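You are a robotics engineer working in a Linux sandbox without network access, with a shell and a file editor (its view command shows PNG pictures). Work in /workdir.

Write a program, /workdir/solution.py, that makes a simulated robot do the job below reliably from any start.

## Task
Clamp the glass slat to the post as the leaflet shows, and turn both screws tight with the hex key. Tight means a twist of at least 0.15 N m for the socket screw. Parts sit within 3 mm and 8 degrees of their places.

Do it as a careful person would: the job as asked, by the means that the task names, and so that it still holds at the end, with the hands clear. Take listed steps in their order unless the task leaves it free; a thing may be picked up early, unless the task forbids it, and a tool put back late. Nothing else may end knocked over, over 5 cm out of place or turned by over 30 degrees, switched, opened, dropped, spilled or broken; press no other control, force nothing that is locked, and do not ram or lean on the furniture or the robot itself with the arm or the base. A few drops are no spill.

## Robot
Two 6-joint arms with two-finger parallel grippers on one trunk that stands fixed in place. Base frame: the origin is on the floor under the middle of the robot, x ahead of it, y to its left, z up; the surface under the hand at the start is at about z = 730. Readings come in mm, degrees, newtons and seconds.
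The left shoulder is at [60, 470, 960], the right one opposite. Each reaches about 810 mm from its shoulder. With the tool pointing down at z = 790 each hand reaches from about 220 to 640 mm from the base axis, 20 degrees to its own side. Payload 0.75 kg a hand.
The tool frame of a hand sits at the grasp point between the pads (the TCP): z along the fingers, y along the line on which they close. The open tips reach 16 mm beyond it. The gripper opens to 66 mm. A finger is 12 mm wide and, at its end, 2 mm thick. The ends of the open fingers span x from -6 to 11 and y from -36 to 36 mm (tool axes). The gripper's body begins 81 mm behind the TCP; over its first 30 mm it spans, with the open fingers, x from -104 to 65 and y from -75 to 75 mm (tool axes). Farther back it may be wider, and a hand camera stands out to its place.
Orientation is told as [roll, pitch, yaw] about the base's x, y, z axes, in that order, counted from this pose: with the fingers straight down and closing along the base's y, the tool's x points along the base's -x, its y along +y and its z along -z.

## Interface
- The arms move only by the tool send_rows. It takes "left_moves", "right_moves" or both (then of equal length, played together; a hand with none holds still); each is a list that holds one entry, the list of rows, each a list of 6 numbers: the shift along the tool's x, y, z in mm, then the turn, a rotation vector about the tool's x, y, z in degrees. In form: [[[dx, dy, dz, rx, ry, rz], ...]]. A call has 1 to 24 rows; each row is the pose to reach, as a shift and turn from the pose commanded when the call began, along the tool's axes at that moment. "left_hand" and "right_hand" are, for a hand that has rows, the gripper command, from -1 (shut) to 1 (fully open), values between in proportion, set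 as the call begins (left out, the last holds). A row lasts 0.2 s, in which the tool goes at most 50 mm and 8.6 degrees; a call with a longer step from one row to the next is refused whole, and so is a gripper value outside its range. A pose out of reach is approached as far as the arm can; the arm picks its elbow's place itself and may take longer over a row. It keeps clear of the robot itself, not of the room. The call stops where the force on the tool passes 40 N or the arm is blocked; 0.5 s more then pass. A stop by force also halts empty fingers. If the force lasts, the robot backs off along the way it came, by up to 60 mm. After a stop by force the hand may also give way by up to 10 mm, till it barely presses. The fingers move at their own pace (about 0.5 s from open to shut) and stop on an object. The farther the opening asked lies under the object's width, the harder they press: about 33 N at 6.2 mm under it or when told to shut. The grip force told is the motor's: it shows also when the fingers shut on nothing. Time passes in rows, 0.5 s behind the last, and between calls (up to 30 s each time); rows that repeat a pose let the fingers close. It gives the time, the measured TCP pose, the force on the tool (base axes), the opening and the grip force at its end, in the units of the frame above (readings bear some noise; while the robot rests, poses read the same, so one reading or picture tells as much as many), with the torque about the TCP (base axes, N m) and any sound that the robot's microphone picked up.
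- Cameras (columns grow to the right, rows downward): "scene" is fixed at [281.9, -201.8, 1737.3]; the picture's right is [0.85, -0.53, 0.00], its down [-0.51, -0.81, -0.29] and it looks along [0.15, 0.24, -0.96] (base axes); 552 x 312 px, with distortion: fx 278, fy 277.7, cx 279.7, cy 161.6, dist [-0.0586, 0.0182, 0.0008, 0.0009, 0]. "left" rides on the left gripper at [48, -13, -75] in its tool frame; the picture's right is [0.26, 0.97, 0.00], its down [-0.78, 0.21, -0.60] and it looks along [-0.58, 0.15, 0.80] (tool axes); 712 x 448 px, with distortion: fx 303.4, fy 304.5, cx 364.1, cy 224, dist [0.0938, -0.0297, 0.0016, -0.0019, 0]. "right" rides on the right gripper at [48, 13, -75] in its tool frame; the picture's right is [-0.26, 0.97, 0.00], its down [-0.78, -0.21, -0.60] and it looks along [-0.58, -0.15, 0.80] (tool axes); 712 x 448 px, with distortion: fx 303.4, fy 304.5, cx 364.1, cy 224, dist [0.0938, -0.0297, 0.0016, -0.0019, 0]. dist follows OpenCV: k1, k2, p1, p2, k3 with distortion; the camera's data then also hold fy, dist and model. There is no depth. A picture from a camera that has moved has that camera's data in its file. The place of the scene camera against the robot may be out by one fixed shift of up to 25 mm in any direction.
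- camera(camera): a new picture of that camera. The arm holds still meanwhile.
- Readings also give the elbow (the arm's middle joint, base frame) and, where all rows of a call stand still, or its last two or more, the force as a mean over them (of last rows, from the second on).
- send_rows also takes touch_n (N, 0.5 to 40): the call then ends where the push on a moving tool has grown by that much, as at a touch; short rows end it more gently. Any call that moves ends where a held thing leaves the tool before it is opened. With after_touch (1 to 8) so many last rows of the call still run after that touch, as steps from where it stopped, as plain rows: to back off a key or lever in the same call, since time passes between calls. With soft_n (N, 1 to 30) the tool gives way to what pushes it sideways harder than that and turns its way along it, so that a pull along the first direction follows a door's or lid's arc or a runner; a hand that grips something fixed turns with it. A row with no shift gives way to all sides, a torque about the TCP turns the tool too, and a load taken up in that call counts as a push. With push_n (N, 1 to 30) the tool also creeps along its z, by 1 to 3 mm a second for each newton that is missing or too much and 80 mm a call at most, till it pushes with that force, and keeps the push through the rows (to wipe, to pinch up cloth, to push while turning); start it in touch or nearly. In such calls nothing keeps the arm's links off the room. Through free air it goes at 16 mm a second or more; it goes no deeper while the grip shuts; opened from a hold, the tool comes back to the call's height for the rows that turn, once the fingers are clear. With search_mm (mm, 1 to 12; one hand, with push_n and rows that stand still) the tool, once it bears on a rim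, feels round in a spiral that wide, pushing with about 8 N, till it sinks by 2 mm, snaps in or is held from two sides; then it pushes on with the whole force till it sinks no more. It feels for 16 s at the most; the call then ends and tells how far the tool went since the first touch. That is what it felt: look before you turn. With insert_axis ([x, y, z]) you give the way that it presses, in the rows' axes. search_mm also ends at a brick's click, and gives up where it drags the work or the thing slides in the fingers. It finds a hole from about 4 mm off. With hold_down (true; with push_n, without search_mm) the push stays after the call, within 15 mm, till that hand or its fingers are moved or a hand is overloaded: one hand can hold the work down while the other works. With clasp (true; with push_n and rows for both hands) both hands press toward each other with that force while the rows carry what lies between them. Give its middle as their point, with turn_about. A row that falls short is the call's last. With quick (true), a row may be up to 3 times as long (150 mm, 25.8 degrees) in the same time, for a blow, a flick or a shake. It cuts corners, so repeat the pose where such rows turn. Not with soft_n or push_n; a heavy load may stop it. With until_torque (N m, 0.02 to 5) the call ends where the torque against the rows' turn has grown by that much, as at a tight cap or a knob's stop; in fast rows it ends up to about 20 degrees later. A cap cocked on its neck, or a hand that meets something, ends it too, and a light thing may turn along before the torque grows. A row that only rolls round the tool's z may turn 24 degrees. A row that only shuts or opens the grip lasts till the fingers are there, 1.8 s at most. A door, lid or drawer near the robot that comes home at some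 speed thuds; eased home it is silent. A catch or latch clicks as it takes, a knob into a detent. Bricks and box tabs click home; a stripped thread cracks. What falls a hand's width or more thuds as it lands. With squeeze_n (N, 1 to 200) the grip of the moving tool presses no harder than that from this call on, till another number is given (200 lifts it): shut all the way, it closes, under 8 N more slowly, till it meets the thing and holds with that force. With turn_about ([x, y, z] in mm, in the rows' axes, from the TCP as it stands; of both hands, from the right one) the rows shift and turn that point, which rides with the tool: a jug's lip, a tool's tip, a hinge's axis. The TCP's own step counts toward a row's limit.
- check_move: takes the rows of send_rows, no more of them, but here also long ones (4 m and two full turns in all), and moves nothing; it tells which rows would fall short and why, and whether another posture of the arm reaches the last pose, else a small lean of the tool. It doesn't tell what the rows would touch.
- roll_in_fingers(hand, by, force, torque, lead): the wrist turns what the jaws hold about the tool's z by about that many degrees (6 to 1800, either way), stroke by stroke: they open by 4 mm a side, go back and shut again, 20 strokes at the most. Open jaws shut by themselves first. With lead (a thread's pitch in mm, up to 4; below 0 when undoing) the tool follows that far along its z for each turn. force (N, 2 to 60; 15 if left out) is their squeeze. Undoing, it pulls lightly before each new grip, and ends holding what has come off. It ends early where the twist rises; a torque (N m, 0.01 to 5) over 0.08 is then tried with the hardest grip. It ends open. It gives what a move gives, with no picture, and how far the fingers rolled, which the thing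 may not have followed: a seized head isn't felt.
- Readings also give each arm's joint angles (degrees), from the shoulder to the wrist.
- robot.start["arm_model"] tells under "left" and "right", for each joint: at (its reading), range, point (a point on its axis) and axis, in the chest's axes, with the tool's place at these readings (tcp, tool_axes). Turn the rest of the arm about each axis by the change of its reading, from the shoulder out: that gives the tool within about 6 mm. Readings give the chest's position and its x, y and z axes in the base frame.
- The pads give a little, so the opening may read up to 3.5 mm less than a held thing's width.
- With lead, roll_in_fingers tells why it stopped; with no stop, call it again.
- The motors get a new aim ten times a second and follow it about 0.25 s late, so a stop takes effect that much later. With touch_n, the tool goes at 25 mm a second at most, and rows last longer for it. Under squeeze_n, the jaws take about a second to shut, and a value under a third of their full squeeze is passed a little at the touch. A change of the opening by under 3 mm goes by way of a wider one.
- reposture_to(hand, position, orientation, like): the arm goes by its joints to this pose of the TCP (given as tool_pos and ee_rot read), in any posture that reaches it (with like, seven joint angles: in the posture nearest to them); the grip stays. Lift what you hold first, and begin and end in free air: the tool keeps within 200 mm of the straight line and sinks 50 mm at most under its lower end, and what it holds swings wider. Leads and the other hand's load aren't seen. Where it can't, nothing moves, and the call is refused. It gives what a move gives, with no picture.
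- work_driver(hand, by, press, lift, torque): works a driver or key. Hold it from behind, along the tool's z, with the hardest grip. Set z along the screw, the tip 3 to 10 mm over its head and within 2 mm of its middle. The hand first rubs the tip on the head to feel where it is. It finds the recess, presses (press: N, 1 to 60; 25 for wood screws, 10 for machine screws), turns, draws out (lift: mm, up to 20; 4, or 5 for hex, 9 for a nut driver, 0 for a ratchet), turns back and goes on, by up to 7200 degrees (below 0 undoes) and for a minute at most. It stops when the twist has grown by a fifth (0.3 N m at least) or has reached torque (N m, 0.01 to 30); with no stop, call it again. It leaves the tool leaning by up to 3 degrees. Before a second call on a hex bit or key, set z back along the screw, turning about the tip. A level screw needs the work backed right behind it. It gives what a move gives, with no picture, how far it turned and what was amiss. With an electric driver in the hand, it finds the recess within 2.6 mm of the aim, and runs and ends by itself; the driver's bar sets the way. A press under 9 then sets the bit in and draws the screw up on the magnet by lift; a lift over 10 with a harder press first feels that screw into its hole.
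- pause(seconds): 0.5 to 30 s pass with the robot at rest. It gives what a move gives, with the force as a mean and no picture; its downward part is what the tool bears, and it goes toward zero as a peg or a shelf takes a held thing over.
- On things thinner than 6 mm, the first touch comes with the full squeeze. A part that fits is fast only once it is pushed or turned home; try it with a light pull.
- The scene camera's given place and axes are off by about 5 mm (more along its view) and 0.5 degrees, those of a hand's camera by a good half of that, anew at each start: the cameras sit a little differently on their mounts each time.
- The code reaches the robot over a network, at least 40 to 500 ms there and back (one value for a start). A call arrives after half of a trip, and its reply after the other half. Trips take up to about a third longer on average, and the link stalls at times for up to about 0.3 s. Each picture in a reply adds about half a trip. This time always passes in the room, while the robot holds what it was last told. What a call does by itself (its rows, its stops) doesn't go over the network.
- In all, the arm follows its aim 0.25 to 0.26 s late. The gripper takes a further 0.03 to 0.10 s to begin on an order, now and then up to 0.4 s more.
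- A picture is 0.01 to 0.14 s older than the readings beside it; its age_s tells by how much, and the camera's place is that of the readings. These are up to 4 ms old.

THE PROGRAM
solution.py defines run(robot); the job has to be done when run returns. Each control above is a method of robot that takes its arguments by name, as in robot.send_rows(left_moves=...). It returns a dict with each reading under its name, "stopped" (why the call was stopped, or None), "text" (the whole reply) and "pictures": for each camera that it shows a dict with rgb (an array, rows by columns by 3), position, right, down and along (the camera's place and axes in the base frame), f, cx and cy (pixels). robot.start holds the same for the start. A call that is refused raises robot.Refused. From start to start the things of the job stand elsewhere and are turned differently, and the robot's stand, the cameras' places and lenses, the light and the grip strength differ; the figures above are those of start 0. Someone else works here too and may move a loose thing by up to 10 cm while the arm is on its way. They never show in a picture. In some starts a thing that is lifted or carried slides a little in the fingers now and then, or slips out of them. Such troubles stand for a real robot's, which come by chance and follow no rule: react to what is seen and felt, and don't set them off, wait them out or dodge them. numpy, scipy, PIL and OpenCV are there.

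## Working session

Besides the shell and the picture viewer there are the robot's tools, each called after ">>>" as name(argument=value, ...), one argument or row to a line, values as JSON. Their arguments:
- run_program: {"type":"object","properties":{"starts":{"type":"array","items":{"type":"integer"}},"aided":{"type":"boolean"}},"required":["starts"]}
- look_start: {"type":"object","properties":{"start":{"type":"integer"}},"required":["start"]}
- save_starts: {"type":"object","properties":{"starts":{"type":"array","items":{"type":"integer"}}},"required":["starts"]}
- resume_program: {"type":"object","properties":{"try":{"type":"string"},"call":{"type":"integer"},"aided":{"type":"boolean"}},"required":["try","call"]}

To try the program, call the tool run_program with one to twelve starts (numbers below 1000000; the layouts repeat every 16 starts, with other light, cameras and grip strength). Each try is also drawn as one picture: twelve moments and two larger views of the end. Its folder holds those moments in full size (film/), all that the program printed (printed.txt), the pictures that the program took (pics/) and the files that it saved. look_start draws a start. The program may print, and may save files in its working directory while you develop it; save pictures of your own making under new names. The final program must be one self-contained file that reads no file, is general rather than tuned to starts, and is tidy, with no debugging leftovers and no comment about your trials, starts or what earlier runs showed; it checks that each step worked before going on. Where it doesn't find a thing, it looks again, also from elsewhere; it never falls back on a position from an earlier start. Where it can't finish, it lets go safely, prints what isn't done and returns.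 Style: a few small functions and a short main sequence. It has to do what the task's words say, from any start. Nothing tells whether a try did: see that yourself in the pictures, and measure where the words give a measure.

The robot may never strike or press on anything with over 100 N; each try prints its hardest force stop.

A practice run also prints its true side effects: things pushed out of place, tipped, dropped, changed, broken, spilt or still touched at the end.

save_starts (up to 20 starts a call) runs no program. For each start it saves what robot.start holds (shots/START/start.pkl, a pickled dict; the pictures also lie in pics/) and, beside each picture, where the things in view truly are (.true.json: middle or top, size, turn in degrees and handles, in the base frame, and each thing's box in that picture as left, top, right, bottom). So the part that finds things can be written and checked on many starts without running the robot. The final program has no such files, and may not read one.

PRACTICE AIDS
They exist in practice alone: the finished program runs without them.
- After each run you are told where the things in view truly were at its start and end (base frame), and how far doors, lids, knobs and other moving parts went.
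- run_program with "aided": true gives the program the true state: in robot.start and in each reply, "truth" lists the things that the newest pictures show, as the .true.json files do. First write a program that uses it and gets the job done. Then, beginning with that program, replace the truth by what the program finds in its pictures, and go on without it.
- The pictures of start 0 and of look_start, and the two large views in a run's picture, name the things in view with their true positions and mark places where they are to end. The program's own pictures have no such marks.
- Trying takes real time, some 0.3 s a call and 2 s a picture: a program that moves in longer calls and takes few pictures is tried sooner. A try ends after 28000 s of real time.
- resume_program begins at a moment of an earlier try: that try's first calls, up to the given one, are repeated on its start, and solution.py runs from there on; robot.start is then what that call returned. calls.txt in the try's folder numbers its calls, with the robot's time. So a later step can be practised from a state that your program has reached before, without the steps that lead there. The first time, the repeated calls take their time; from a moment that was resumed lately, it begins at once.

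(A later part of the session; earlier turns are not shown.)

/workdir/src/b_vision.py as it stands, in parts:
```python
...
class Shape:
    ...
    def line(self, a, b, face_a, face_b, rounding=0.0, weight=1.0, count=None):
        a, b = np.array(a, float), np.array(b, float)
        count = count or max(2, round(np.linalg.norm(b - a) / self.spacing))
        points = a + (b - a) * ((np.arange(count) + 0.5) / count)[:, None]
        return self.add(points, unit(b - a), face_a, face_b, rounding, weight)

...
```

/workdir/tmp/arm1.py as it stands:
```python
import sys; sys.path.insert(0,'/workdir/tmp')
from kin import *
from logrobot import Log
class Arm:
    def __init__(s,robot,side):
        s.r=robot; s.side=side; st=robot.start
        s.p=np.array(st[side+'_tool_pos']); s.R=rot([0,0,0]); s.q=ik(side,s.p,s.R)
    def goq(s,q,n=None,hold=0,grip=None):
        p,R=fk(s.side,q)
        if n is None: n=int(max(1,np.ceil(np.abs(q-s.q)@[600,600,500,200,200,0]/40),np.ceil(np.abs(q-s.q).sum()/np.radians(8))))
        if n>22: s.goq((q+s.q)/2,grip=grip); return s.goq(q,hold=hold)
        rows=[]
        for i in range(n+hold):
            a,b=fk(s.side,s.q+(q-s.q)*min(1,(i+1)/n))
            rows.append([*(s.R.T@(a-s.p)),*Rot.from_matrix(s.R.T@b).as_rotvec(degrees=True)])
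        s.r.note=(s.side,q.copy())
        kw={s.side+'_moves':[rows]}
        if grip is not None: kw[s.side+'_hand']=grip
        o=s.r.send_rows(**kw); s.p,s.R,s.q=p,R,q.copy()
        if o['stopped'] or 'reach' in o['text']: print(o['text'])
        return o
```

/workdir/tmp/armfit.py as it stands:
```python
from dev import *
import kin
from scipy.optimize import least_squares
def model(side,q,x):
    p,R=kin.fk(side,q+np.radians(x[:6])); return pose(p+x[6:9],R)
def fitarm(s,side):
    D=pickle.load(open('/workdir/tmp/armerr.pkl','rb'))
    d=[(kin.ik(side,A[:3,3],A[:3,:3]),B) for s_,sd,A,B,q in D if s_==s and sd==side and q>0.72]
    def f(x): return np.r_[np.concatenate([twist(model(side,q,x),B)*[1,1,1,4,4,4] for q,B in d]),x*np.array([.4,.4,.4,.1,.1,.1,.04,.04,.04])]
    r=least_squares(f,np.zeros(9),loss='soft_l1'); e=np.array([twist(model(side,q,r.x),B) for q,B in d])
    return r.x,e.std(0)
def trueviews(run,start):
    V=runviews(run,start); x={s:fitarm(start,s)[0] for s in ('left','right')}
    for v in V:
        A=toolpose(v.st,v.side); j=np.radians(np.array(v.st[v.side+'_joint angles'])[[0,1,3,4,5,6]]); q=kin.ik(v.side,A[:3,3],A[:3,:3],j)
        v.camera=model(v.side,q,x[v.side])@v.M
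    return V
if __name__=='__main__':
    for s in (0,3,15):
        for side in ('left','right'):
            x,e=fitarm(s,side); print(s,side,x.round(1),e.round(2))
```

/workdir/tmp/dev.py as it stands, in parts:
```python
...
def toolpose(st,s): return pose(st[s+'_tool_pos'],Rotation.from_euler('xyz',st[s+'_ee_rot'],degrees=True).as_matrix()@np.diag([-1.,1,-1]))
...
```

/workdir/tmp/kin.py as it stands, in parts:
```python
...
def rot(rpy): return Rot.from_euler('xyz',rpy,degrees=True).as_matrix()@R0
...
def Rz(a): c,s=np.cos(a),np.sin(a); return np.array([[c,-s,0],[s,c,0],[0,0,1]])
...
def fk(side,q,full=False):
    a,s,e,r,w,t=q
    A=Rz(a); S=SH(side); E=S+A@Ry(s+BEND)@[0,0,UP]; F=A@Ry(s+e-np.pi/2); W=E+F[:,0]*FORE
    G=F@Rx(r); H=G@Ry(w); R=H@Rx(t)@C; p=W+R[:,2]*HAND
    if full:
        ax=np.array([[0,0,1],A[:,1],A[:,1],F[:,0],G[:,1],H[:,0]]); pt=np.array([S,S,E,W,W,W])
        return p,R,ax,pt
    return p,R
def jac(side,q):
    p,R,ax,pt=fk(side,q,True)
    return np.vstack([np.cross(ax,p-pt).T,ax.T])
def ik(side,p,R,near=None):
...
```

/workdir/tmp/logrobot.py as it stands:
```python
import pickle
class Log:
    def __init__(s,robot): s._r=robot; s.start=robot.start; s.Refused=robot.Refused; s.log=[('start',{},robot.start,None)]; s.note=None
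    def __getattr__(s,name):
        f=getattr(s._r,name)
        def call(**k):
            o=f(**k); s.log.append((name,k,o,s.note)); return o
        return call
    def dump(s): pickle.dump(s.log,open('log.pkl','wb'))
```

View /workdir/tmp/a.png

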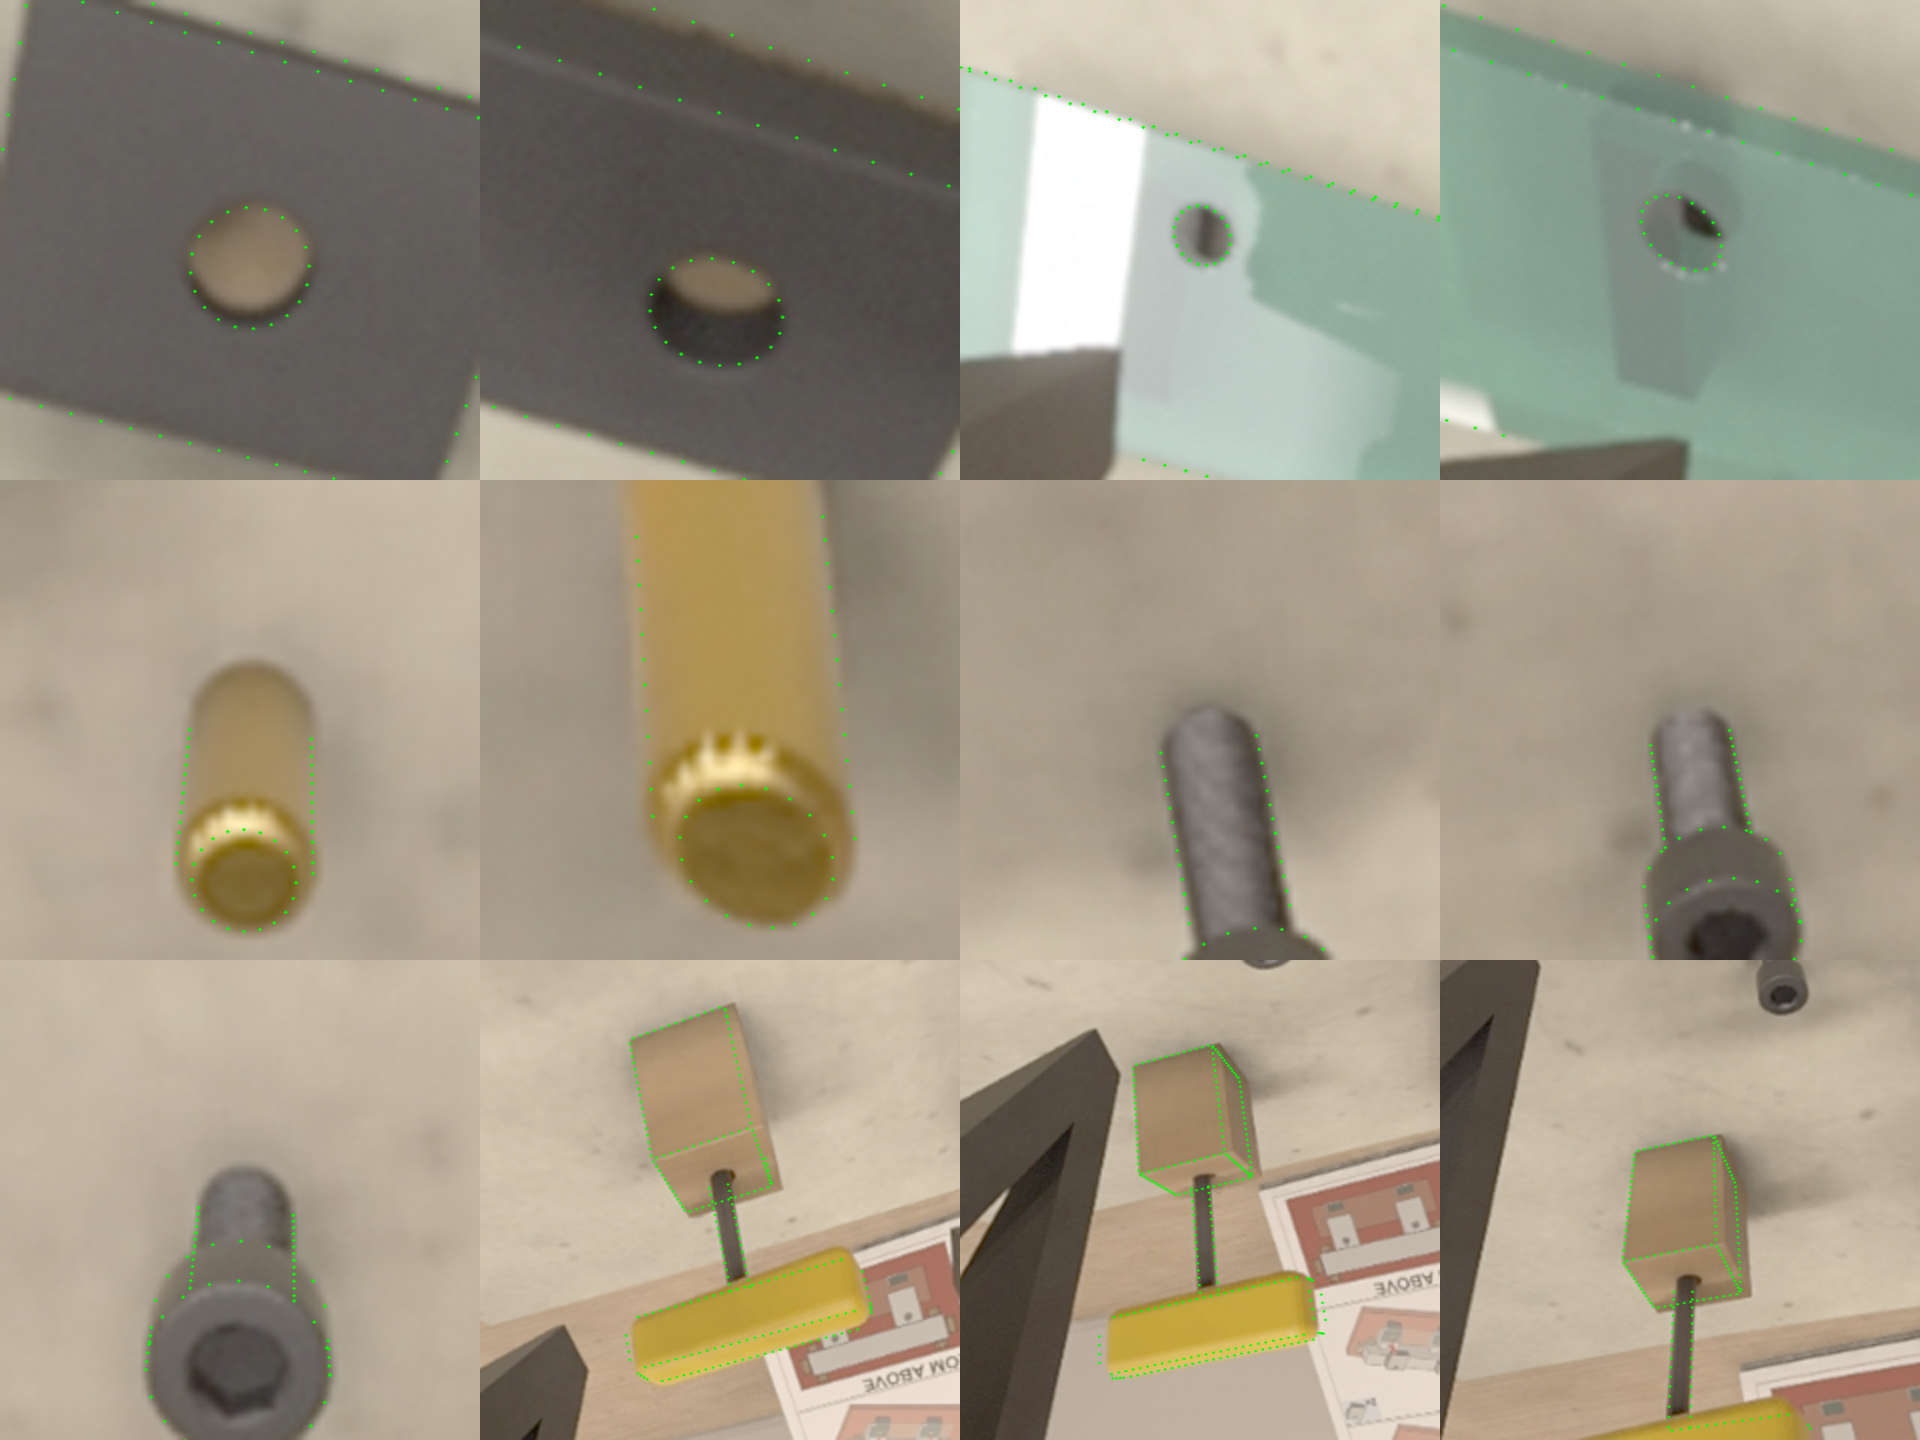

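```bash
cd /workdir
cd tmp; cat > an4.py <<'E'
from dev import *
import kin
for run in ('008_start0',):
    log=pickle.load(open(f'/workdir/runs/{run}/log.pkl','rb')); print(len(log)); last=None
    for i,(n,k,o,note) in enumerate(log):
        if n!='send_rows': continue
        side,c=note; A=toolpose(o,side); q=kin.ik(side,A[:3,3],A[:3,:3],c)
        if last is not None and i<75: print(i,len(k[side+'_moves'][0]),'dc',np.degrees(c-last[0]),'dq',np.degrees(q-last[1]),'lag',np.degrees(c-q),np.array(o[side+'_force']))
        last=c,q
print(o['text']); print(o[side+'_joint angles'],o[side+'_tool_pos'])
E
python3 an4.py | sed 's/  */ /g'
```

```text
133
3 1 dc [0. 0. 0. 0. 0. 0.] dq [-0.06 0.15 -0.25 -0.06 -0.11 -0.24] lag [-0.18 0.11 0.51 0.01 -1.43 -0.03] [-8. -6.5 -0.1]
4 2 dc [ 0.18 -0.71 -0.66 -0.01 0.68 0.03] dq [-0.03 -0.04 -0.26 -0.05 -0.01 -0.03] lag [ 0.03 -0.56 0.11 0.05 -0.74 0.03] [3.7 3.2 1. ]
5 1 dc [0.06 0. 0. 0. 0. 0. ] dq [ 0.01 0.03 -0.04 -0.02 0.02 0.12] lag [ 0.07 -0.59 0.15 0.06 -0.76 -0.09] [3.6 3.5 0.4]
6 1 dc [0.06 0. 0. 0. 0. 0. ] dq [ 0.01 0.02 -0.03 -0. 0.02 0.01] lag [ 0.13 -0.61 0.18 0.06 -0.77 -0.09] [-0.6 -1.4 -0.5]
7 1 dc [0.06 0. 0. 0. 0. 0. ] dq [ 0.08 -0.02 0.01 -0.01 0.01 0.09] lag [ 0.1 -0.59 0.17 0.08 -0.79 -0.18] [-0.6 -0.6 0.3]
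8 1 dc [0.06 0. 0. 0. 0. 0. ] dq [ 0.18 0.06 -0.14 -0.04 0.21 -0.02] lag [-0.01 -0.65 0.31 0.11 -1. -0.16] [-5.5 -6.1 -1. ]
9 1 dc [0.06 0. 0. 0. 0. 0. ] dq [ 0.03 -0.05 0.06 -0.06 -0.1 0.05] lag [ 0.02 -0.6 0.25 0.17 -0.9 -0.21] [-5.6 -5.1 -0.6]
10 1 dc [0.06 0. 0. 0. 0. 0. ] dq [ 0.01 0.01 -0.05 0. 0.05 0. ] lag [ 0.07 -0.61 0.3 0.17 -0.95 -0.22] [-3.9 -5.3 -0.9]
11 1 dc [0.06 0. 0. 0. 0. 0. ] dq [ 0.15 0.07 -0.15 0.01 0.07 -0.06] lag [-0.02 -0.67 0.45 0.16 -1.02 -0.16] [-3.1 -3.8 -0.4]
12 1 dc [0.06 0. 0. 0. 0. 0. ] dq [ 0.01 0.01 -0.04 -0. 0.03 0. ] lag [ 0.03 -0.69 0.49 0.16 -1.05 -0.16] [-0.4 -0.2 0. ]
13 1 dc [0.06 0. 0. 0. 0. 0. ] dq [ 0.04 -0. 0. 0.01 -0.01 -0.06] lag [ 0.05 -0.68 0.49 0.15 -1.04 -0.1 ] [ 0.7 0.1 -0.2]
14 1 dc [0.06 0. 0. 0. 0. 0. ] dq [ 0.05 -0.06 0.11 0.18 -0.02 -0.31] lag [ 0.06 -0.62 0.38 -0.03 -1.02 0.21] [-6.3 -7.5 -0.3]
15 1 dc [0.06 0. 0. 0. 0. 0. ] dq [ 0.01 0.02 -0.09 -0. 0.06 0.01] lag [ 0.11 -0.65 0.47 -0.03 -1.08 0.2 ] [-5.9 -7.1 -1.4]
16 1 dc [0.06 0. 0. 0. 0. 0. ] dq [-0.01 -0.02 0.03 0. -0. -0.01] lag [ 0.18 -0.62 0.44 -0.03 -1.08 0.21] [-6.5 -7.1 -0.7]
17 1 dc [0.06 0. 0. 0. 0. 0. ] dq [ 0.01 0.01 -0.04 -0. 0.03 0. ] lag [ 0.23 -0.64 0.48 -0.03 -1.11 0.21] [ 0.3 -0.3 -0.7]
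18 1 dc [-0.09 0. 0. 0. 0. 0. ] dq [ 0.01 0. -0. -0. 0. 0.02] lag [ 0.12 -0.64 0.49 -0.03 -1.11 0.19] [-0.5 -1.4 0.7]
19 1 dc [-0.09 0. 0. 0. 0. 0. ] dq [0. 0. 0. 0. 0. 0.] lag [ 0.03 -0.64 0.49 -0.03 -1.11 0.19] [ 0.1 -0.3 0.5]
20 1 dc [-0.09 0. 0. 0. 0. 0. ] dq [ 0. 0.01 -0.02 0.02 0. -0.1 ] lag [-0.06 -0.65 0.51 -0.05 -1.11 0.29] [-1.3 -1. 0.6]
21 1 dc [-0.09 0. 0. 0. 0. 0. ] dq [-0.04 -0.02 0.05 0. -0.04 -0.04] lag [-0.11 -0.63 0.46 -0.05 -1.08 0.33] [1.4 2.7 0.7]
22 1 dc [-0.09 0. 0. 0. 0. 0. ] dq [-0.03 -0.02 0.7 -0.12 -0.74 0.36] lag [-0.17 -0.61 -0.24 0.06 -0.34 -0.03] [5.7 6.8 2.1]
23 1 dc [-0.09 0. 0. 0. 0. 0. ] dq [-0.09 0.06 0.09 0.06 -0.07 -0.1 ] lag [-0.17 -0.67 -0.33 0. -0.27 0.07] [2.8 4.1 0.6]
24 1 dc [-0.09 0. 0. 0. 0. 0. ] dq [-0.07 -0. 0. -0. 0. 0.03] lag [-0.19 -0.67 -0.33 0.01 -0.27 0.03] [ 3.7 3.7 -0.4]
25 1 dc [-0.09 0. 0. 0. 0. 0. ] dq [-0.04 -0.12 0.25 -0.07 -0.21 0.09] lag [-0.24 -0.56 -0.58 0.07 -0.05 -0.06] [4.2 4.5 1.5]
26 1 dc [-0.09 0. 0. 0. 0. 0. ] dq [-0.08 0.06 -0.12 0.01 0.06 -0.09] lag [-0.25 -0.61 -0.46 0.06 -0.11 0.03] [ 1.9 2.7 -0.2]
27 1 dc [-0.09 0. 0. 0. 0. 0. ] dq [-0.1 0.01 -0.17 -0.19 0.49 0.16] lag [-0.24 -0.62 -0.29 0.25 -0.61 -0.13] [-6.3 -6.1 -2.7]
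28 1 dc [-0.09 0. 0. 0. 0. 0. ] dq [-0.03 0. -0.06 -0.01 0.07 0.06] lag [-0.3 -0.62 -0.22 0.26 -0.67 -0.19] [-4.7 -5. -1.9]
29 1 dc [0. 0. 0. 0. 0. 0.] dq [-0.04 -0.03 0.02 0.01 0.01 -0.04] lag [-0.26 -0.59 -0.24 0.25 -0.68 -0.15] [-6.3 -5.1 -2.8]
30 2 dc [ 0.26 -0.01 0.09 -0.25 -0.07 0.15] dq [ 0.02 -0. -0.21 -0.02 -0. 0.11] lag [-0.02 -0.6 0.06 0.02 -0.75 -0.11] [-3. -3.4 -2. ]
31 1 dc [0. 0. 0. 0. 0.12 0. ] dq [-0. 0.02 -0.08 0. 0.06 -0.01] lag [-0.02 -0.62 0.14 0.02 -0.69 -0.1 ] [-2.3 -3. -1. ]
32 1 dc [0. 0. 0. 0. 0.12 0. ] dq [ 0. -0.01 -0.01 0. 0.01 -0. ] lag [-0.02 -0.61 0.15 0.02 -0.58 -0.1 ] [-1.8 -1.6 -1.6]
33 1 dc [0. 0. 0. 0. 0.12 0. ] dq [-0.03 -0.04 0.1 0.08 -0.1 0.04] lag [ 0.02 -0.57 0.05 -0.07 -0.36 -0.14] [5.4 5.2 1.4]
34 1 dc [0. 0. 0. 0. 0.12 0. ] dq [ 0.03 0.05 0.33 -0.13 0.02 0.01] lag [-0.02 -0.62 -0.29 0.06 -0.26 -0.15] [ 2.5 2.4 -0.1]
35 1 dc [0. 0. 0. 0. 0.12 0. ] dq [-0.01 -0.04 0.06 0. -0.02 -0.01] lag [-0. -0.57 -0.34 0.06 -0.13 -0.14] [-0.8 -1. -1.8]
36 1 dc [0. 0. 0. 0. 0.12 0. ] dq [ 0.04 0.02 -0.04 -0.1 0.07 0.08] lag [-0.04 -0.6 -0.3 0.16 -0.08 -0.21] [5.8 5.6 0.8]
37 1 dc [0. 0. 0. 0. 0.12 0. ] dq [-0.02 -0.01 0.1 0.28 -0. -0.02] lag [-0.02 -0.58 -0.4 -0.12 0.04 -0.19] [5.3 6.1 0.5]
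38 1 dc [0. 0. 0. 0. 0.12 0. ] dq [ 0.02 -0.03 0.15 -0.05 0.02 0.05] lag [-0.04 -0.55 -0.55 -0.07 0.14 -0.23] [6.6 6. 0.5]
39 1 dc [0. 0. 0. 0. 0.12 0. ] dq [-0. 0.01 -0.15 -0.15 0.91 0.03] lag [-0.04 -0.56 -0.4 0.08 -0.65 -0.26] [-3.9 -4.9 -2.9]
40 1 dc [0. 0. 0. 0. 0.12 0. ] dq [ 0.02 -0.05 0.06 -0.05 -0.1 0.04] lag [-0.05 -0.51 -0.46 0.14 -0.43 -0.3 ] [-3.6 -4.9 -1.8]
41 1 dc [0. 0. 0. 0. 0.12 0. ] dq [-0.01 0. -0.03 0.02 0.01 -0.12] lag [-0.04 -0.52 -0.43 0.12 -0.32 -0.19] [3.1 3. 0.6]
42 1 dc [0. 0. 0. 0. 0.12 0. ] dq [ 0.01 -0.01 0.04 -0. -0.03 0.01] lag [-0.05 -0.51 -0.47 0.12 -0.17 -0.2 ] [3.2 2.3 0.2]
43 1 dc [0. 0. 0. 0. 0.12 0. ] dq [ 0.01 -0.02 0.03 -0. -0.01 0.01] lag [-0.05 -0.49 -0.5 0.13 -0.04 -0.21] [2.2 3.3 0.1]
44 1 dc [ 0. 0. 0. 0. -0.18 0. ] dq [0. 0. 0. 0. 0. 0.] lag [-0.05 -0.49 -0.5 0.13 -0.22 -0.21] [2.6 2.8 0.9]
45 1 dc [ 0. 0. 0. 0. -0.18 0. ] dq [0. 0. 0. 0. 0. 0.] lag [-0.05 -0.49 -0.5 0.13 -0.4 -0.21] [-3.4 -4.2 -1.1]
46 1 dc [ 0. 0. 0. 0. -0.18 0. ] dq [-0.02 0.02 -0.27 0.05 0.11 -0.06] lag [-0.04 -0.51 -0.23 0.07 -0.69 -0.15] [-5.9 -7.4 -1.8]
47 1 dc [ 0. 0. 0. 0. -0.18 0. ] dq [ 0.02 0.07 -0.15 -0.04 -0.01 -0.07] lag [-0.05 -0.58 -0.08 0.11 -0.86 -0.07] [-1.2 -1.4 0.7]
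48 1 dc [ 0. 0. 0. 0. -0.18 0. ] dq [-0.01 0.04 -0.11 0. 0.07 -0.02] lag [-0.04 -0.62 0.03 0.11 -1.11 -0.06] [-3.9 -5. 0. ]
49 1 dc [ 0. 0. 0. 0. -0.18 0. ] dq [ 0.02 -0.01 -0. -0.05 -0.07 0.03] lag [-0.06 -0.6 0.03 0.16 -1.22 -0.09] [-1.9 -2.7 0.7]
50 1 dc [ 0. 0. 0. 0. -0.18 0. ] dq [ 0.01 0.02 -0.07 0.02 -0.54 0. ] lag [-0.06 -0.62 0.1 0.14 -0.86 -0.09] [ 2.2 2. -0.3]
51 1 dc [ 0. 0. 0. 0. -0.18 0. ] dq [ 0.02 -0.07 0.14 -0.06 -0.16 0.05] lag [-0.08 -0.55 -0.05 0.19 -0.89 -0.14] [1.3 2.1 0.4]
52 1 dc [ 0. 0. 0. 0. -0.18 0. ] dq [ 0.01 0.02 -0.03 -0. 0.02 0.01] lag [-0.09 -0.57 -0.01 0.2 -1.08 -0.15] [1.3 1.8 0.3]
53 1 dc [ 0. 0. 0. 0. -0.18 0. ] dq [-0.03 -0.01 -0. 0.1 -0.04 -0.07] lag [-0.06 -0.56 -0.01 0.1 -1.22 -0.07] [-5.5 -6. -2. ]
54 1 dc [ 0. 0. 0. 0. -0.18 0. ] dq [ 0.01 0.04 0.21 -0.04 -0.92 0.05] lag [-0.06 -0.6 -0.22 0.14 -0.49 -0.12] [6.8 7. 1. ]
55 1 dc [0. 0. 0. 0. 0. 0.] dq [-0.01 -0.01 0.04 -0. -0.03 -0. ] lag [-0.06 -0.59 -0.26 0.14 -0.45 -0.12] [5. 7. 0.9]
56 2 dc [ 0.06 -0.01 0.11 -0.14 -0.3 0.12] dq [ 0.01 -0. 0.03 -0.02 -0.01 0.12] lag [-0.01 -0.6 -0.18 0.02 -0.74 -0.12] [4.7 4. 1.8]
57 1 dc [0. 0. 0.12 0. 0. 0. ] dq [-0. -0.04 0.09 0.01 -0.06 -0.1 ] lag [-0.01 -0.56 -0.14 0. -0.68 -0.02] [ 4.5 4.3 -0.1]
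58 1 dc [0. 0. 0.12 0. 0. 0. ] dq [-0.01 -0.05 0.4 0.04 -0.26 0.01] lag [-0. -0.51 -0.42 -0.04 -0.42 -0.02] [6.3 5.9 1. ]
59 1 dc [0. 0. 0.12 0. 0. 0. ] dq [ 0.03 -0.02 0.13 -0.08 -0.18 0.17] lag [-0.03 -0.49 -0.43 0.04 -0.23 -0.19] [5.5 5.7 1.3]
60 1 dc [0. 0. 0.12 0. 0. 0. ] dq [-0.04 0.01 0.29 -0.03 -0.17 -0.1 ] lag [ 0.01 -0.5 -0.6 0.07 -0.06 -0.09] [1.2 1. 0.2]
61 1 dc [0. 0. 0.12 0. 0. 0. ] dq [ 0.02 0.03 0. -0.05 0.11 0.04] lag [-0.01 -0.52 -0.48 0.12 -0.17 -0.13] [5.4 6.1 0.8]
62 1 dc [0. 0. 0.12 0. 0. 0. ] dq [-0. -0.05 0.12 0.22 -0.07 0.01] lag [-0.01 -0.47 -0.48 -0.1 -0.1 -0.14] [ 1.4 3.1 -0.9]
63 1 dc [0. 0. 0.12 0. 0. 0. ] dq [0. 0. 0. 0. 0. 0.] lag [-0.01 -0.47 -0.36 -0.1 -0.1 -0.14] [ 1.9 1.6 -0.4]
64 1 dc [0. 0. 0.12 0. 0. 0. ] dq [0.02 0.01 0.16 0. 0.06 0.03] lag [-0.03 -0.48 -0.4 -0.11 -0.16 -0.18] [ 6. 5.6 -0.1]
65 1 dc [0. 0. 0.12 0. 0. 0. ] dq [-0. 0.05 0.47 -0.04 -0.17 -0.05] lag [-0.03 -0.53 -0.75 -0.07 0.01 -0.13] [ 3.6 4.3 -0.1]
66 1 dc [0. 0. 0.12 0. 0. 0. ] dq [-0. -0.04 0.07 -0.11 0.14 -0.16] lag [-0.02 -0.49 -0.69 0.04 -0.13 0.03] [-2. -2.7 -1.6]
67 1 dc [0. 0. 0.12 0. 0. 0. ] dq [ 0. -0.01 -0.01 0. 0.01 -0. ] lag [-0.02 -0.48 -0.57 0.04 -0.15 0.03] [-2.8 -2.8 -2.8]
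68 1 dc [0. 0. 0.12 0. 0. 0. ] dq [0. 0. 0. 0. 0. 0.] lag [-0.02 -0.48 -0.45 0.04 -0.15 0.03] [ 2.3 3.1 -0.4]
69 1 dc [0. 0. 0.12 0. 0. 0. ] dq [-0.03 0.02 -0.01 0.2 0.12 -0.12] lag [ 0.01 -0.5 -0.32 -0.17 -0.27 0.15] [ 1.4 1.5 -0.7]
70 1 dc [ 0. 0. -0.18 0. 0. 0. ] dq [-0. -0.07 0.02 0.01 0.28 -0.02] lag [ 0.02 -0.43 -0.52 -0.18 -0.55 0.16] [-3.4 -1.8 -0.1]
71 1 dc [ 0. 0. -0.18 0. 0. 0. ] dq [-0.02 0.03 -0.07 0. 0.04 -0.02] lag [ 0.03 -0.45 -0.63 -0.18 -0.59 0.18] [-3.1 -3.8 -0.7]
72 1 dc [ 0. 0. -0.18 0. 0. 0. ] dq [-0.01 -0.01 -0.37 0.01 0.15 -0.03] lag [ 0.04 -0.45 -0.44 -0.19 -0.73 0.22] [-5. -4.6 -1.5]
73 1 dc [ 0. 0. -0.18 0. 0. 0. ] dq [-0.02 0.02 -0.08 0. 0.05 -0.02] lag [ 0.05 -0.46 -0.55 -0.19 -0.79 0.24] [-4.4 -5.2 -0.1]
74 1 dc [ 0. 0. -0.18 0. 0. 0. ] dq [ 0.03 0.01 -0.08 -0.06 -0.23 0.06] lag [ 0.02 -0.47 -0.64 -0.13 -0.55 0.18] [ 1.2 1.5 -0.4]
time: 110.5
left_tool_pos: [410.5, 246.1, 994.1]
left_ee_rot: [0.6, 0.7, -0.1]
left_force: [-0.4, 0.8, 0.0]
left_moment: [-0.02, -0.01, 0.03]
left_width: 66.0
left_grasp_force: 0.1
left_joint angles: [32.6, 12.4, 0.0, 86.5, -0.1, 82.0, 32.4]
left_elbow: [165.9, 404.7, 1240.4]
right_tool_pos: [461.8, -61.9, 865.0]
right_ee_rot: [-0.5, -10.3, 20.1]
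right_force: [1.5, 0.8, -0.6]
right_moment: [-0.11, 0.14, -0.06]
right_width: 66.1
right_grasp_force: 0.1
right_joint angles: [47.2, 43.8, 0.0, 60.4, -5.5, 67.0, 28.9]
right_elbow: [228.5, -287.7, 1135.3]
right joints allow a turn about the tool's z of: [140.0, -200.0]
chest position: [0.0, -0.0, 959.9]
chest axes: [[1.0, 0.0, 0.0], [0.0, 1.0, 0.0], [0.0, 0.0, 1.0]]
[47.2, 43.8, 0.0, 60.4, -5.5, 67.0, 28.9] [461.8, -61.9, 865.0]
```

```bash
cd /workdir/tmp; cat > an5.py <<'E'
from dev import *
import kin
import matplotlib; matplotlib.use('Agg'); import matplotlib.pyplot as plt
E
python3 an5.py 2>&1 | tail -1
cat > plot.py <<'E'
import numpy as np,cv2
COL=[(200,0,0),(0,140,0),(0,0,220),(200,120,0),(150,0,150),(0,150,150)]
def panel(series,title='',w=600,h=260,lines=True):
    im=np.full((h,w,3),255,np.uint8)
    xs=np.concatenate([s[0] for s in series]); ys=np.concatenate([s[1] for s in series])
    x0,x1,y0,y1=xs.min(),xs.max()+1e-9,ys.min(),ys.max()+1e-9
    f=lambda x,y:(int(45+(x-x0)/(x1-x0)*(w-55)),int(h-18-(y-y0)/(y1-y0)*(h-36)))
    for t in np.linspace(0,1,5):
        y=y0+t*(y1-y0); x=x0+t*(x1-x0); cv2.line(im,f(x0,y),f(x1,y),(225,225,225)); cv2.putText(im,'%.2f'%y,(0,f(x0,y)[1]+4),0,.36,(0,0,0)); cv2.putText(im,'%.4g'%x,(f(x,y0)[0]-25,h-4),0,.36,(0,0,0))
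    for k,(X,Y) in enumerate(series):
        P=[f(a,b) for a,b in zip(X,Y)]
        for i,p in enumerate(P):
            cv2.circle(im,p,2,COL[k%6],-1)
            if lines and i: cv2.line(im,P[i-1],p,COL[k%6],1,cv2.LINE_AA)
    cv2.putText(im,title,(50,12),0,.45,(0,0,0)); return im
E
cat > an5.py <<'E'
from dev import *
import kin; from plot import panel
log=pickle.load(open('/workdir/runs/008_start0/log.pkl','rb')); C=[];Q=[];T=[]
for n,k,o,note in log:
    if n!='send_rows': continue
    side,c=note; A=toolpose(o,side); q=kin.ik(side,A[:3,3],A[:3,:3],c); J=kin.jac(side,q); J[:3]/=1000
    C.append(c);Q.append(q);T.append(J.T@np.r_[o[side+'_force'],o[side+'_moment']])
C,Q,T=np.degrees(C)[2:],np.degrees(Q)[2:],np.array(T)[2:]; n=np.arange(len(C)); ims=[]
for j in range(6):
    ims.append(panel([(n,C[:,j]-C[0,j]),(n,Q[:,j]-C[0,j])],f'cmd,q {j}',700,200)); ims.append(panel([(n,T[:,j])],'torque',700,200)); ims.append(panel([(C[:,j]-Q[:,j],T[:,j])],'torque vs lag',400,200,False))
cv2.imwrite('a.png',np.vstack([np.hstack(ims[3*j:3*j+3]) for j in range(6)])[...,::-1])
E
python3 an5.py
```

```text
ModuleNotFoundError: No module named 'matplotlib'
```

View /workdir/tmp/a.png

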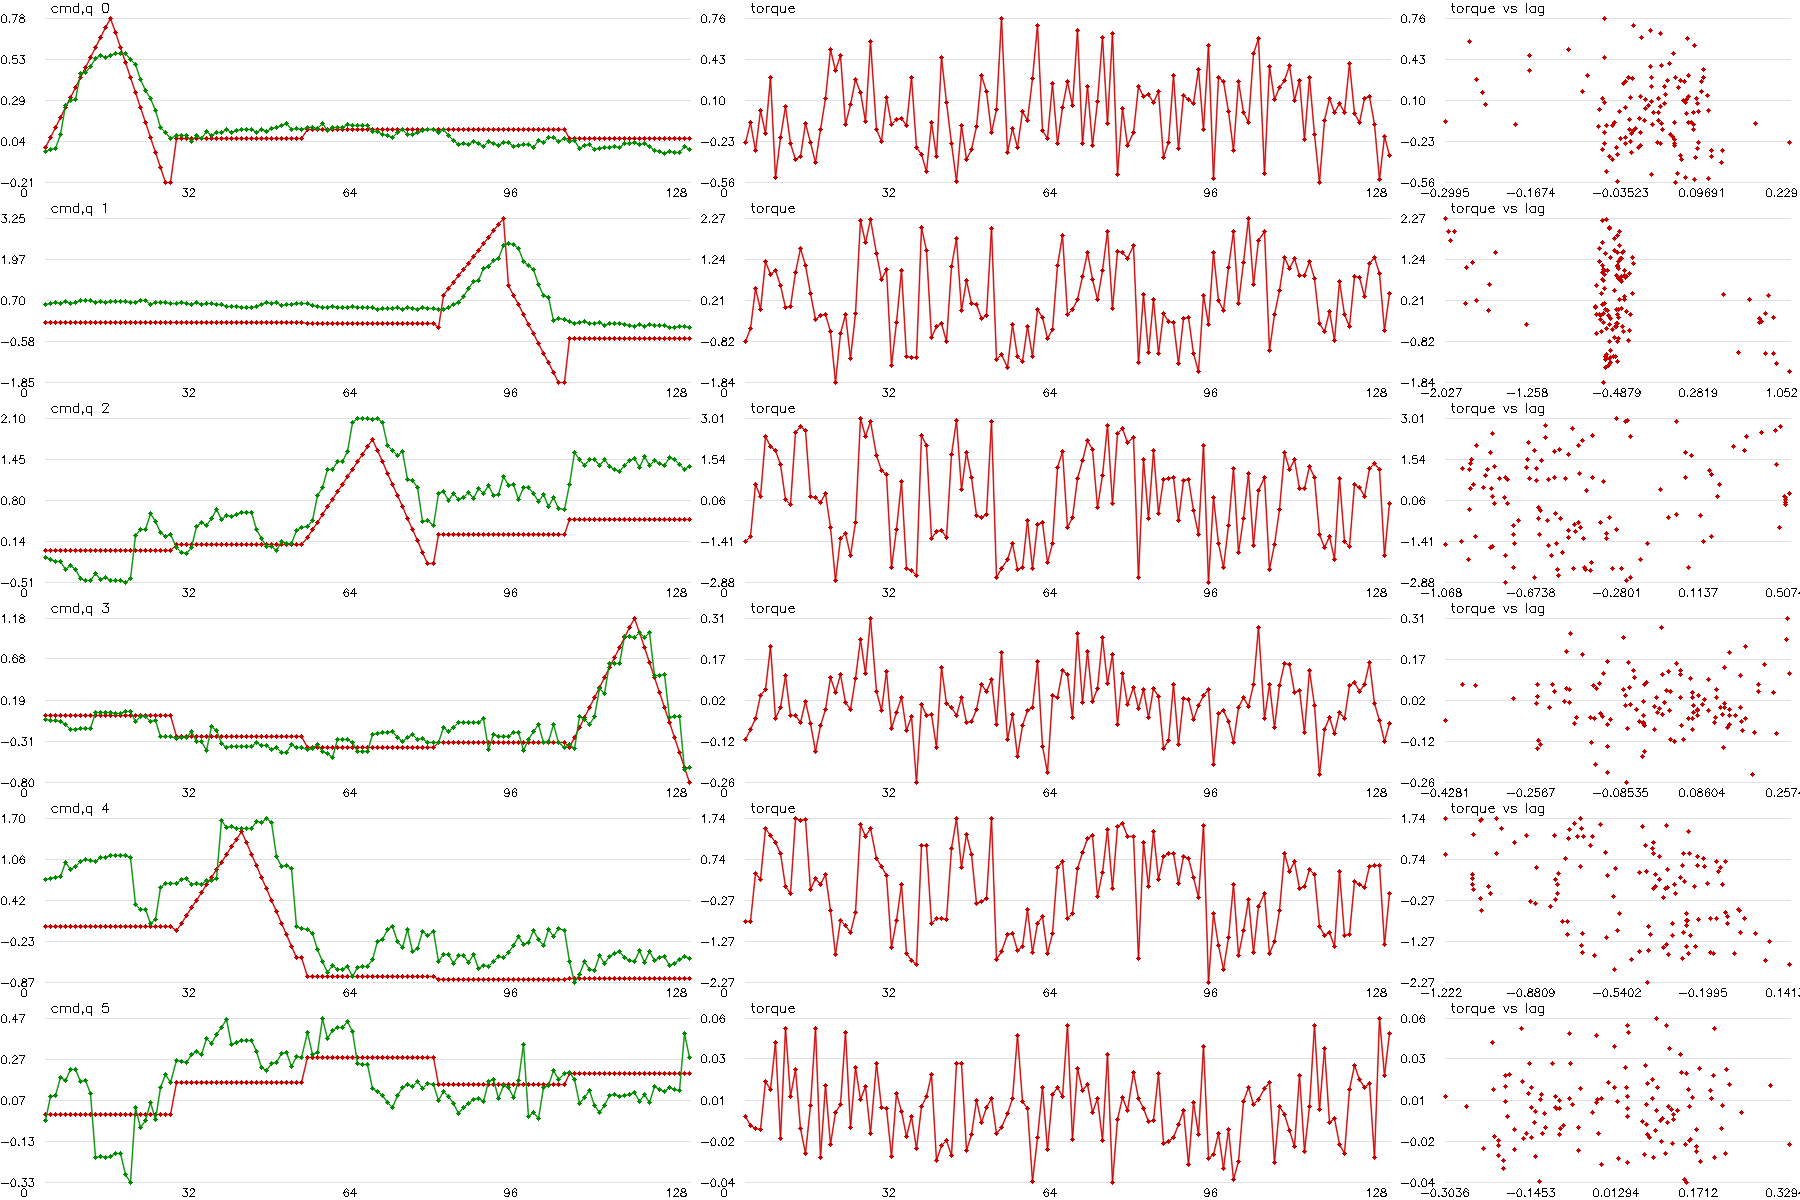

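```bash
cd /workdir; cat >> tmp/arm1.py <<'E'
def play(s,qs,grip=None,**extra):
    rows=[]
    for q in qs:
        a,b=fk(s.side,q); rows.append([*(s.R.T@(a-s.p)),*Rot.from_matrix(s.R.T@b).as_rotvec(degrees=True)])
    s.r.note=(s.side,q.copy(),s.tag)
    o=s.r.send_rows(**{s.side+'_moves':[rows]},**extra); s.p,s.R,s.q=a,b,q.copy()
    if o['stopped']: print(o['stopped'])
    return o
Arm.play=play; Arm.tag=''
E
cat > solution.py <<'E'
import sys; sys.path.insert(0,'/workdir/tmp')
from arm1 import *
def run(robot):
    robot=Log(robot); A=Arm(robot,'right'); side='right'; d=np.radians
    R=Rz(0.5)@rot([0,0,0]); p=np.array([390,-70,880.]); q0=ik(side,p,R); A.goq(q0)
    A.tag='still'
    for i in range(8): A.play([q0])
    A.tag='radial'; u=np.array([.636,.771,0])
    for i in list(range(20))+list(range(20,-1,-1)): A.play([ik(side,p+u*0.3*i,R)])
    A.tag='j7'
    for i in range(12): A.play([q0+d([0,0,0,0,0,0.3*i])])
    A.tag='updown'
    for i in range(8): A.play([ik(side,p+[0,0,z],R) for z in (20,40,40,30,20,10,0)])
    A.tag='pattern'; v=d([1,-4,-3,2,3,0])
    for i in range(8): A.play([q0+v*k for k in (.5,1,1,.75,.5,.25,0)])
    A.tag='patternfast'
    for i in range(8): A.play([q0+v*k for k in (1,1,0)])
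    A.tag='dither'; v=d([.4,-1.5,1.2,.8,-1.2,0])
    for i in range(8): A.play([q0+v*k for k in (1,-.9,.8,-.7,.6,-.5,.4,-.3,.2,-.1,0)])
    A.tag='dither-ramp'
    for i in range(20): A.play([ik(side,p+u*0.3*i,R)+v*k for k in (1,-.85,.7,-.55,.4,-.2,0)])
    A.tag='pattern-ramp'; v=d([1,-4,-3,2,3,0])
    for i in range(20): A.play([ik(side,p+u*0.3*i,R)+v*k for k in (1,1,.5,0)])
    robot.dump()
E
```

```text
(no output)
```

>>> run_program(
  starts=[0],
)

```text
start 0: the program crashed; ended at 84 s after 79 calls; force stops 0; side effects: none; picture: runs/010_start0/film.png
truly, at the start (base frame, mm): clamp post middle [352.0, 10.0, 762.0], turned -90.0 degrees; glass slat middle [408.0, 225.0, 758.0], turned 0.0 degrees; safety pin middle [373.0, -194.0, 754.0], turned 137.0 degrees; rubber pad middle [338.0, 325.0, 753.0], turned -90.0 degrees; clamp cover middle [495.0, 374.0, 751.0], turned 139.0 degrees; safety pin middle [298.0, -214.0, 754.0], turned 16.0 degrees; rubber pad middle [408.0, 325.0, 753.0], turned -90.0 degrees; clamp cover middle [405.0, 393.0, 751.0], turned -45.0 degrees; socket screw middle [412.0, -358.0, 759.0], turned 58.0 degrees; socket screw middle [420.0, -183.0, 759.0], turned -8.0 degrees; hex key middle [523.0, -240.0, 796.0], turned -90.0 degrees; cream job board middle [463.0, 10.0, 758.0], turned -90.0 degrees; clamping jig middle [533.0, 10.0, 759.0], turned -90.0 degrees
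truly, at the end (base frame, mm): clamp post middle [352.0, 10.0, 762.0], turned -90.0 degrees; glass slat middle [408.0, 225.0, 758.0], turned 0.0 degrees; safety pin middle [373.0, -194.0, 754.0], turned 137.0 degrees; rubber pad middle [338.0, 325.0, 753.0], turned -90.0 degrees; clamp cover middle [495.0, 374.0, 751.0], turned 139.0 degrees; rubber pad middle [408.0, 325.0, 753.0], turned -90.0 degrees; clamp cover middle [405.0, 393.0, 751.0], turned -45.0 degrees; socket screw middle [420.0, -183.0, 759.0], turned -8.0 degrees; cream job board middle [463.0, 10.0, 758.0], turned -90.0 degrees; clamping jig middle [533.0, 10.0, 759.0], turned -90.0 degrees; hex key middle [523.0, -240.0, 796.0], turned -90.0 degrees; leaflet middle [799.0, -53.0, 863.0], turned -84.0 degrees
Traceback (most recent call last):
  File "solution.py", line 17, in run
    for i in range(8): A.play([q0+v*k for k in (1,1,0)])
                       ~~~~~~^^^^^^^^^^^^^^^^^^^^^^^^^^^
  File "/workdir/tmp/arm1.py", line 27, in play
    o=s.r.send_rows(**{s.side+'_moves':[rows]},**extra); s.p,s.R,s.q=a,b,q.copy()
  File "/workdir/tmp/logrobot.py", line 7, in call
    o=f(**k); s.log.append((name,k,o,s.note)); return o
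Refused: row 1 steps farther than a row can; nothing moved
```

```bash
cd /workdir; python3 - <<'E'
s=open('solution.py').read()
s=s.replace("for k in (1,1,0)])","for k in (1,1,0)],quick=True)").replace("for k in (1,1,.5,0)])","for k in (.5,1,.5,0)])")
s=s.replace("def run(robot):\n    robot=Log(robot); ","def run(robot):\n    robot=Log(robot)\n    try: main(robot)\n    finally: robot.dump()\ndef main(robot):\n    ").replace("[.4,-1.5,1.2,.8,-1.2,0]","[.4,-1.5,1.2,.8,-1.2,0]")
open('solution.py','w').write(s)
E
cat > tmp/an6.py <<'E'
from dev import *
import kin; from plot import panel
log=pickle.load(open(glob.glob('/workdir/runs/%s*/log.pkl'%sys.argv[1])[0],'rb')); G={}
for n,k,o,note in log:
    if n!='send_rows' or len(note)<3: continue
    side,c,tag=note; A=toolpose(o,side); q=kin.ik(side,A[:3,3],A[:3,:3],c); p,R=kin.fk(side,c); e=A[:3,3]+20*A[:3,2]-p-20*R[:,2]; a=c[0]
    G.setdefault(tag,[]).append(np.r_[e[0]*np.cos(a)+e[1]*np.sin(a),-e[0]*np.sin(a)+e[1]*np.cos(a),e[2],np.degrees(q-c)])
ims=[]
for tag,g in G.items():
    g=np.array(g); n=np.arange(len(g)); print(tag,g.mean(0),g[1:].std(0))
    ims.append(np.hstack([panel([(n,g[:,j]-(j==2)*g[:,2].mean()) for j in range(3)],tag+' radial red, tang green, z blue',700,170),panel([(n,g[:,j]) for j in range(3,9)],'q-cmd: 1 red 2 green 3 blue 4 orange 5 purple',700,170)]))
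cv2.imwrite('/workdir/tmp/a.png',np.vstack(ims)[...,::-1])
E
```

```text
(no output)
```

>>> run_program(
  starts=[0],
  aided=true,
)

```text
start 0: the program ran to its end; ended at 185 s after 134 calls; force stops 0; side effects: none; picture: runs/011_start0/film.png
truly, at the start (base frame, mm): clamp post middle [352.0, 10.0, 762.0], turned -90.0 degrees; glass slat middle [408.0, 225.0, 758.0], turned 0.0 degrees; safety pin middle [373.0, -194.0, 754.0], turned 137.0 degrees; rubber pad middle [338.0, 325.0, 753.0], turned -90.0 degrees; clamp cover middle [495.0, 374.0, 751.0], turned 139.0 degrees; safety pin middle [298.0, -214.0, 754.0], turned 16.0 degrees; rubber pad middle [408.0, 325.0, 753.0], turned -90.0 degrees; clamp cover middle [405.0, 393.0, 751.0], turned -45.0 degrees; socket screw middle [412.0, -358.0, 759.0], turned 58.0 degrees; socket screw middle [420.0, -183.0, 759.0], turned -8.0 degrees; hex key middle [523.0, -240.0, 796.0], turned -90.0 degrees; cream job board middle [463.0, 10.0, 758.0], turned -90.0 degrees; clamping jig middle [533.0, 10.0, 759.0], turned -90.0 degrees
truly, at the end (base frame, mm): clamp post middle [352.0, 10.0, 762.0], turned -90.0 degrees; glass slat middle [408.0, 225.0, 758.0], turned 0.0 degrees; safety pin middle [373.0, -194.0, 754.0], turned 137.0 degrees; rubber pad middle [338.0, 325.0, 753.0], turned -90.0 degrees; clamp cover middle [495.0, 374.0, 751.0], turned 139.0 degrees; rubber pad middle [408.0, 325.0, 753.0], turned -90.0 degrees; clamp cover middle [405.0, 393.0, 751.0], turned -45.0 degrees; socket screw middle [420.0, -183.0, 759.0], turned -8.0 degrees; cream job board middle [463.0, 10.0, 758.0], turned -90.0 degrees; clamping jig middle [533.0, 10.0, 759.0], turned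 -90.0 degrees; hex key middle [523.0, -240.0, 796.0], turned -90.0 degrees; leaflet middle [799.0, -53.0, 863.0], turned -84.0 degrees
```

```bash
cd /workdir/tmp; python3 an6.py 011
```

```text
still [-1.95 -1.    5.76 -0.1  -0.24 -0.71 -0.03  1.58  0.06] [0.28 0.17 0.05 0.03 0.03 0.05 0.03 0.07 0.03]
radial [-1.91 -0.55  1.42 -0.06  0.   -0.28  0.01  0.88  0.03] [0.74 0.43 2.93 0.04 0.45 0.37 0.04 0.21 0.04]
j7 [-3.17  0.35 -7.18  0.05  0.89 -0.16 -0.02  0.63 -0.31] [0.34 0.41 0.44 0.04 0.03 0.14 0.06 0.1  0.15]
updown [-1.31 -0.08  5.03  0.02 -0.47 -0.14 -0.06  0.75  0.1 ] [0.57 0.3  1.21 0.04 0.08 0.12 0.02 0.07 0.08]
pattern [ 0.4   1.04  7.23  0.04 -0.42 -0.67  0.19  0.99 -0.07] [1.13 0.9  1.03 0.11 0.19 0.44 0.08 0.26 0.18]
patternfast [-0.55  1.8   8.65  0.15 -0.76 -0.35  0.11  0.94 -0.02] [1.25 1.1  2.37 0.13 0.31 0.47 0.11 0.39 0.09]
dither [-2.92 -0.03 -0.73 -0.    0.16 -0.14 -0.    0.88 -0.01] [0.84 0.63 1.05 0.06 0.02 0.22 0.06 0.18 0.03]
dither-ramp [-2.67 -0.1  -0.28  0.01  0.12 -0.15 -0.05  0.85  0.05] [0.96 0.54 1.06 0.06 0.1  0.27 0.07 0.19 0.07]
pattern-ramp [ 0.15  1.46  7.52  0.13 -0.54 -0.51  0.08  0.88 -0.06] [1.32 1.   1.45 0.11 0.31 0.58 0.11 0.36 0.16]
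```

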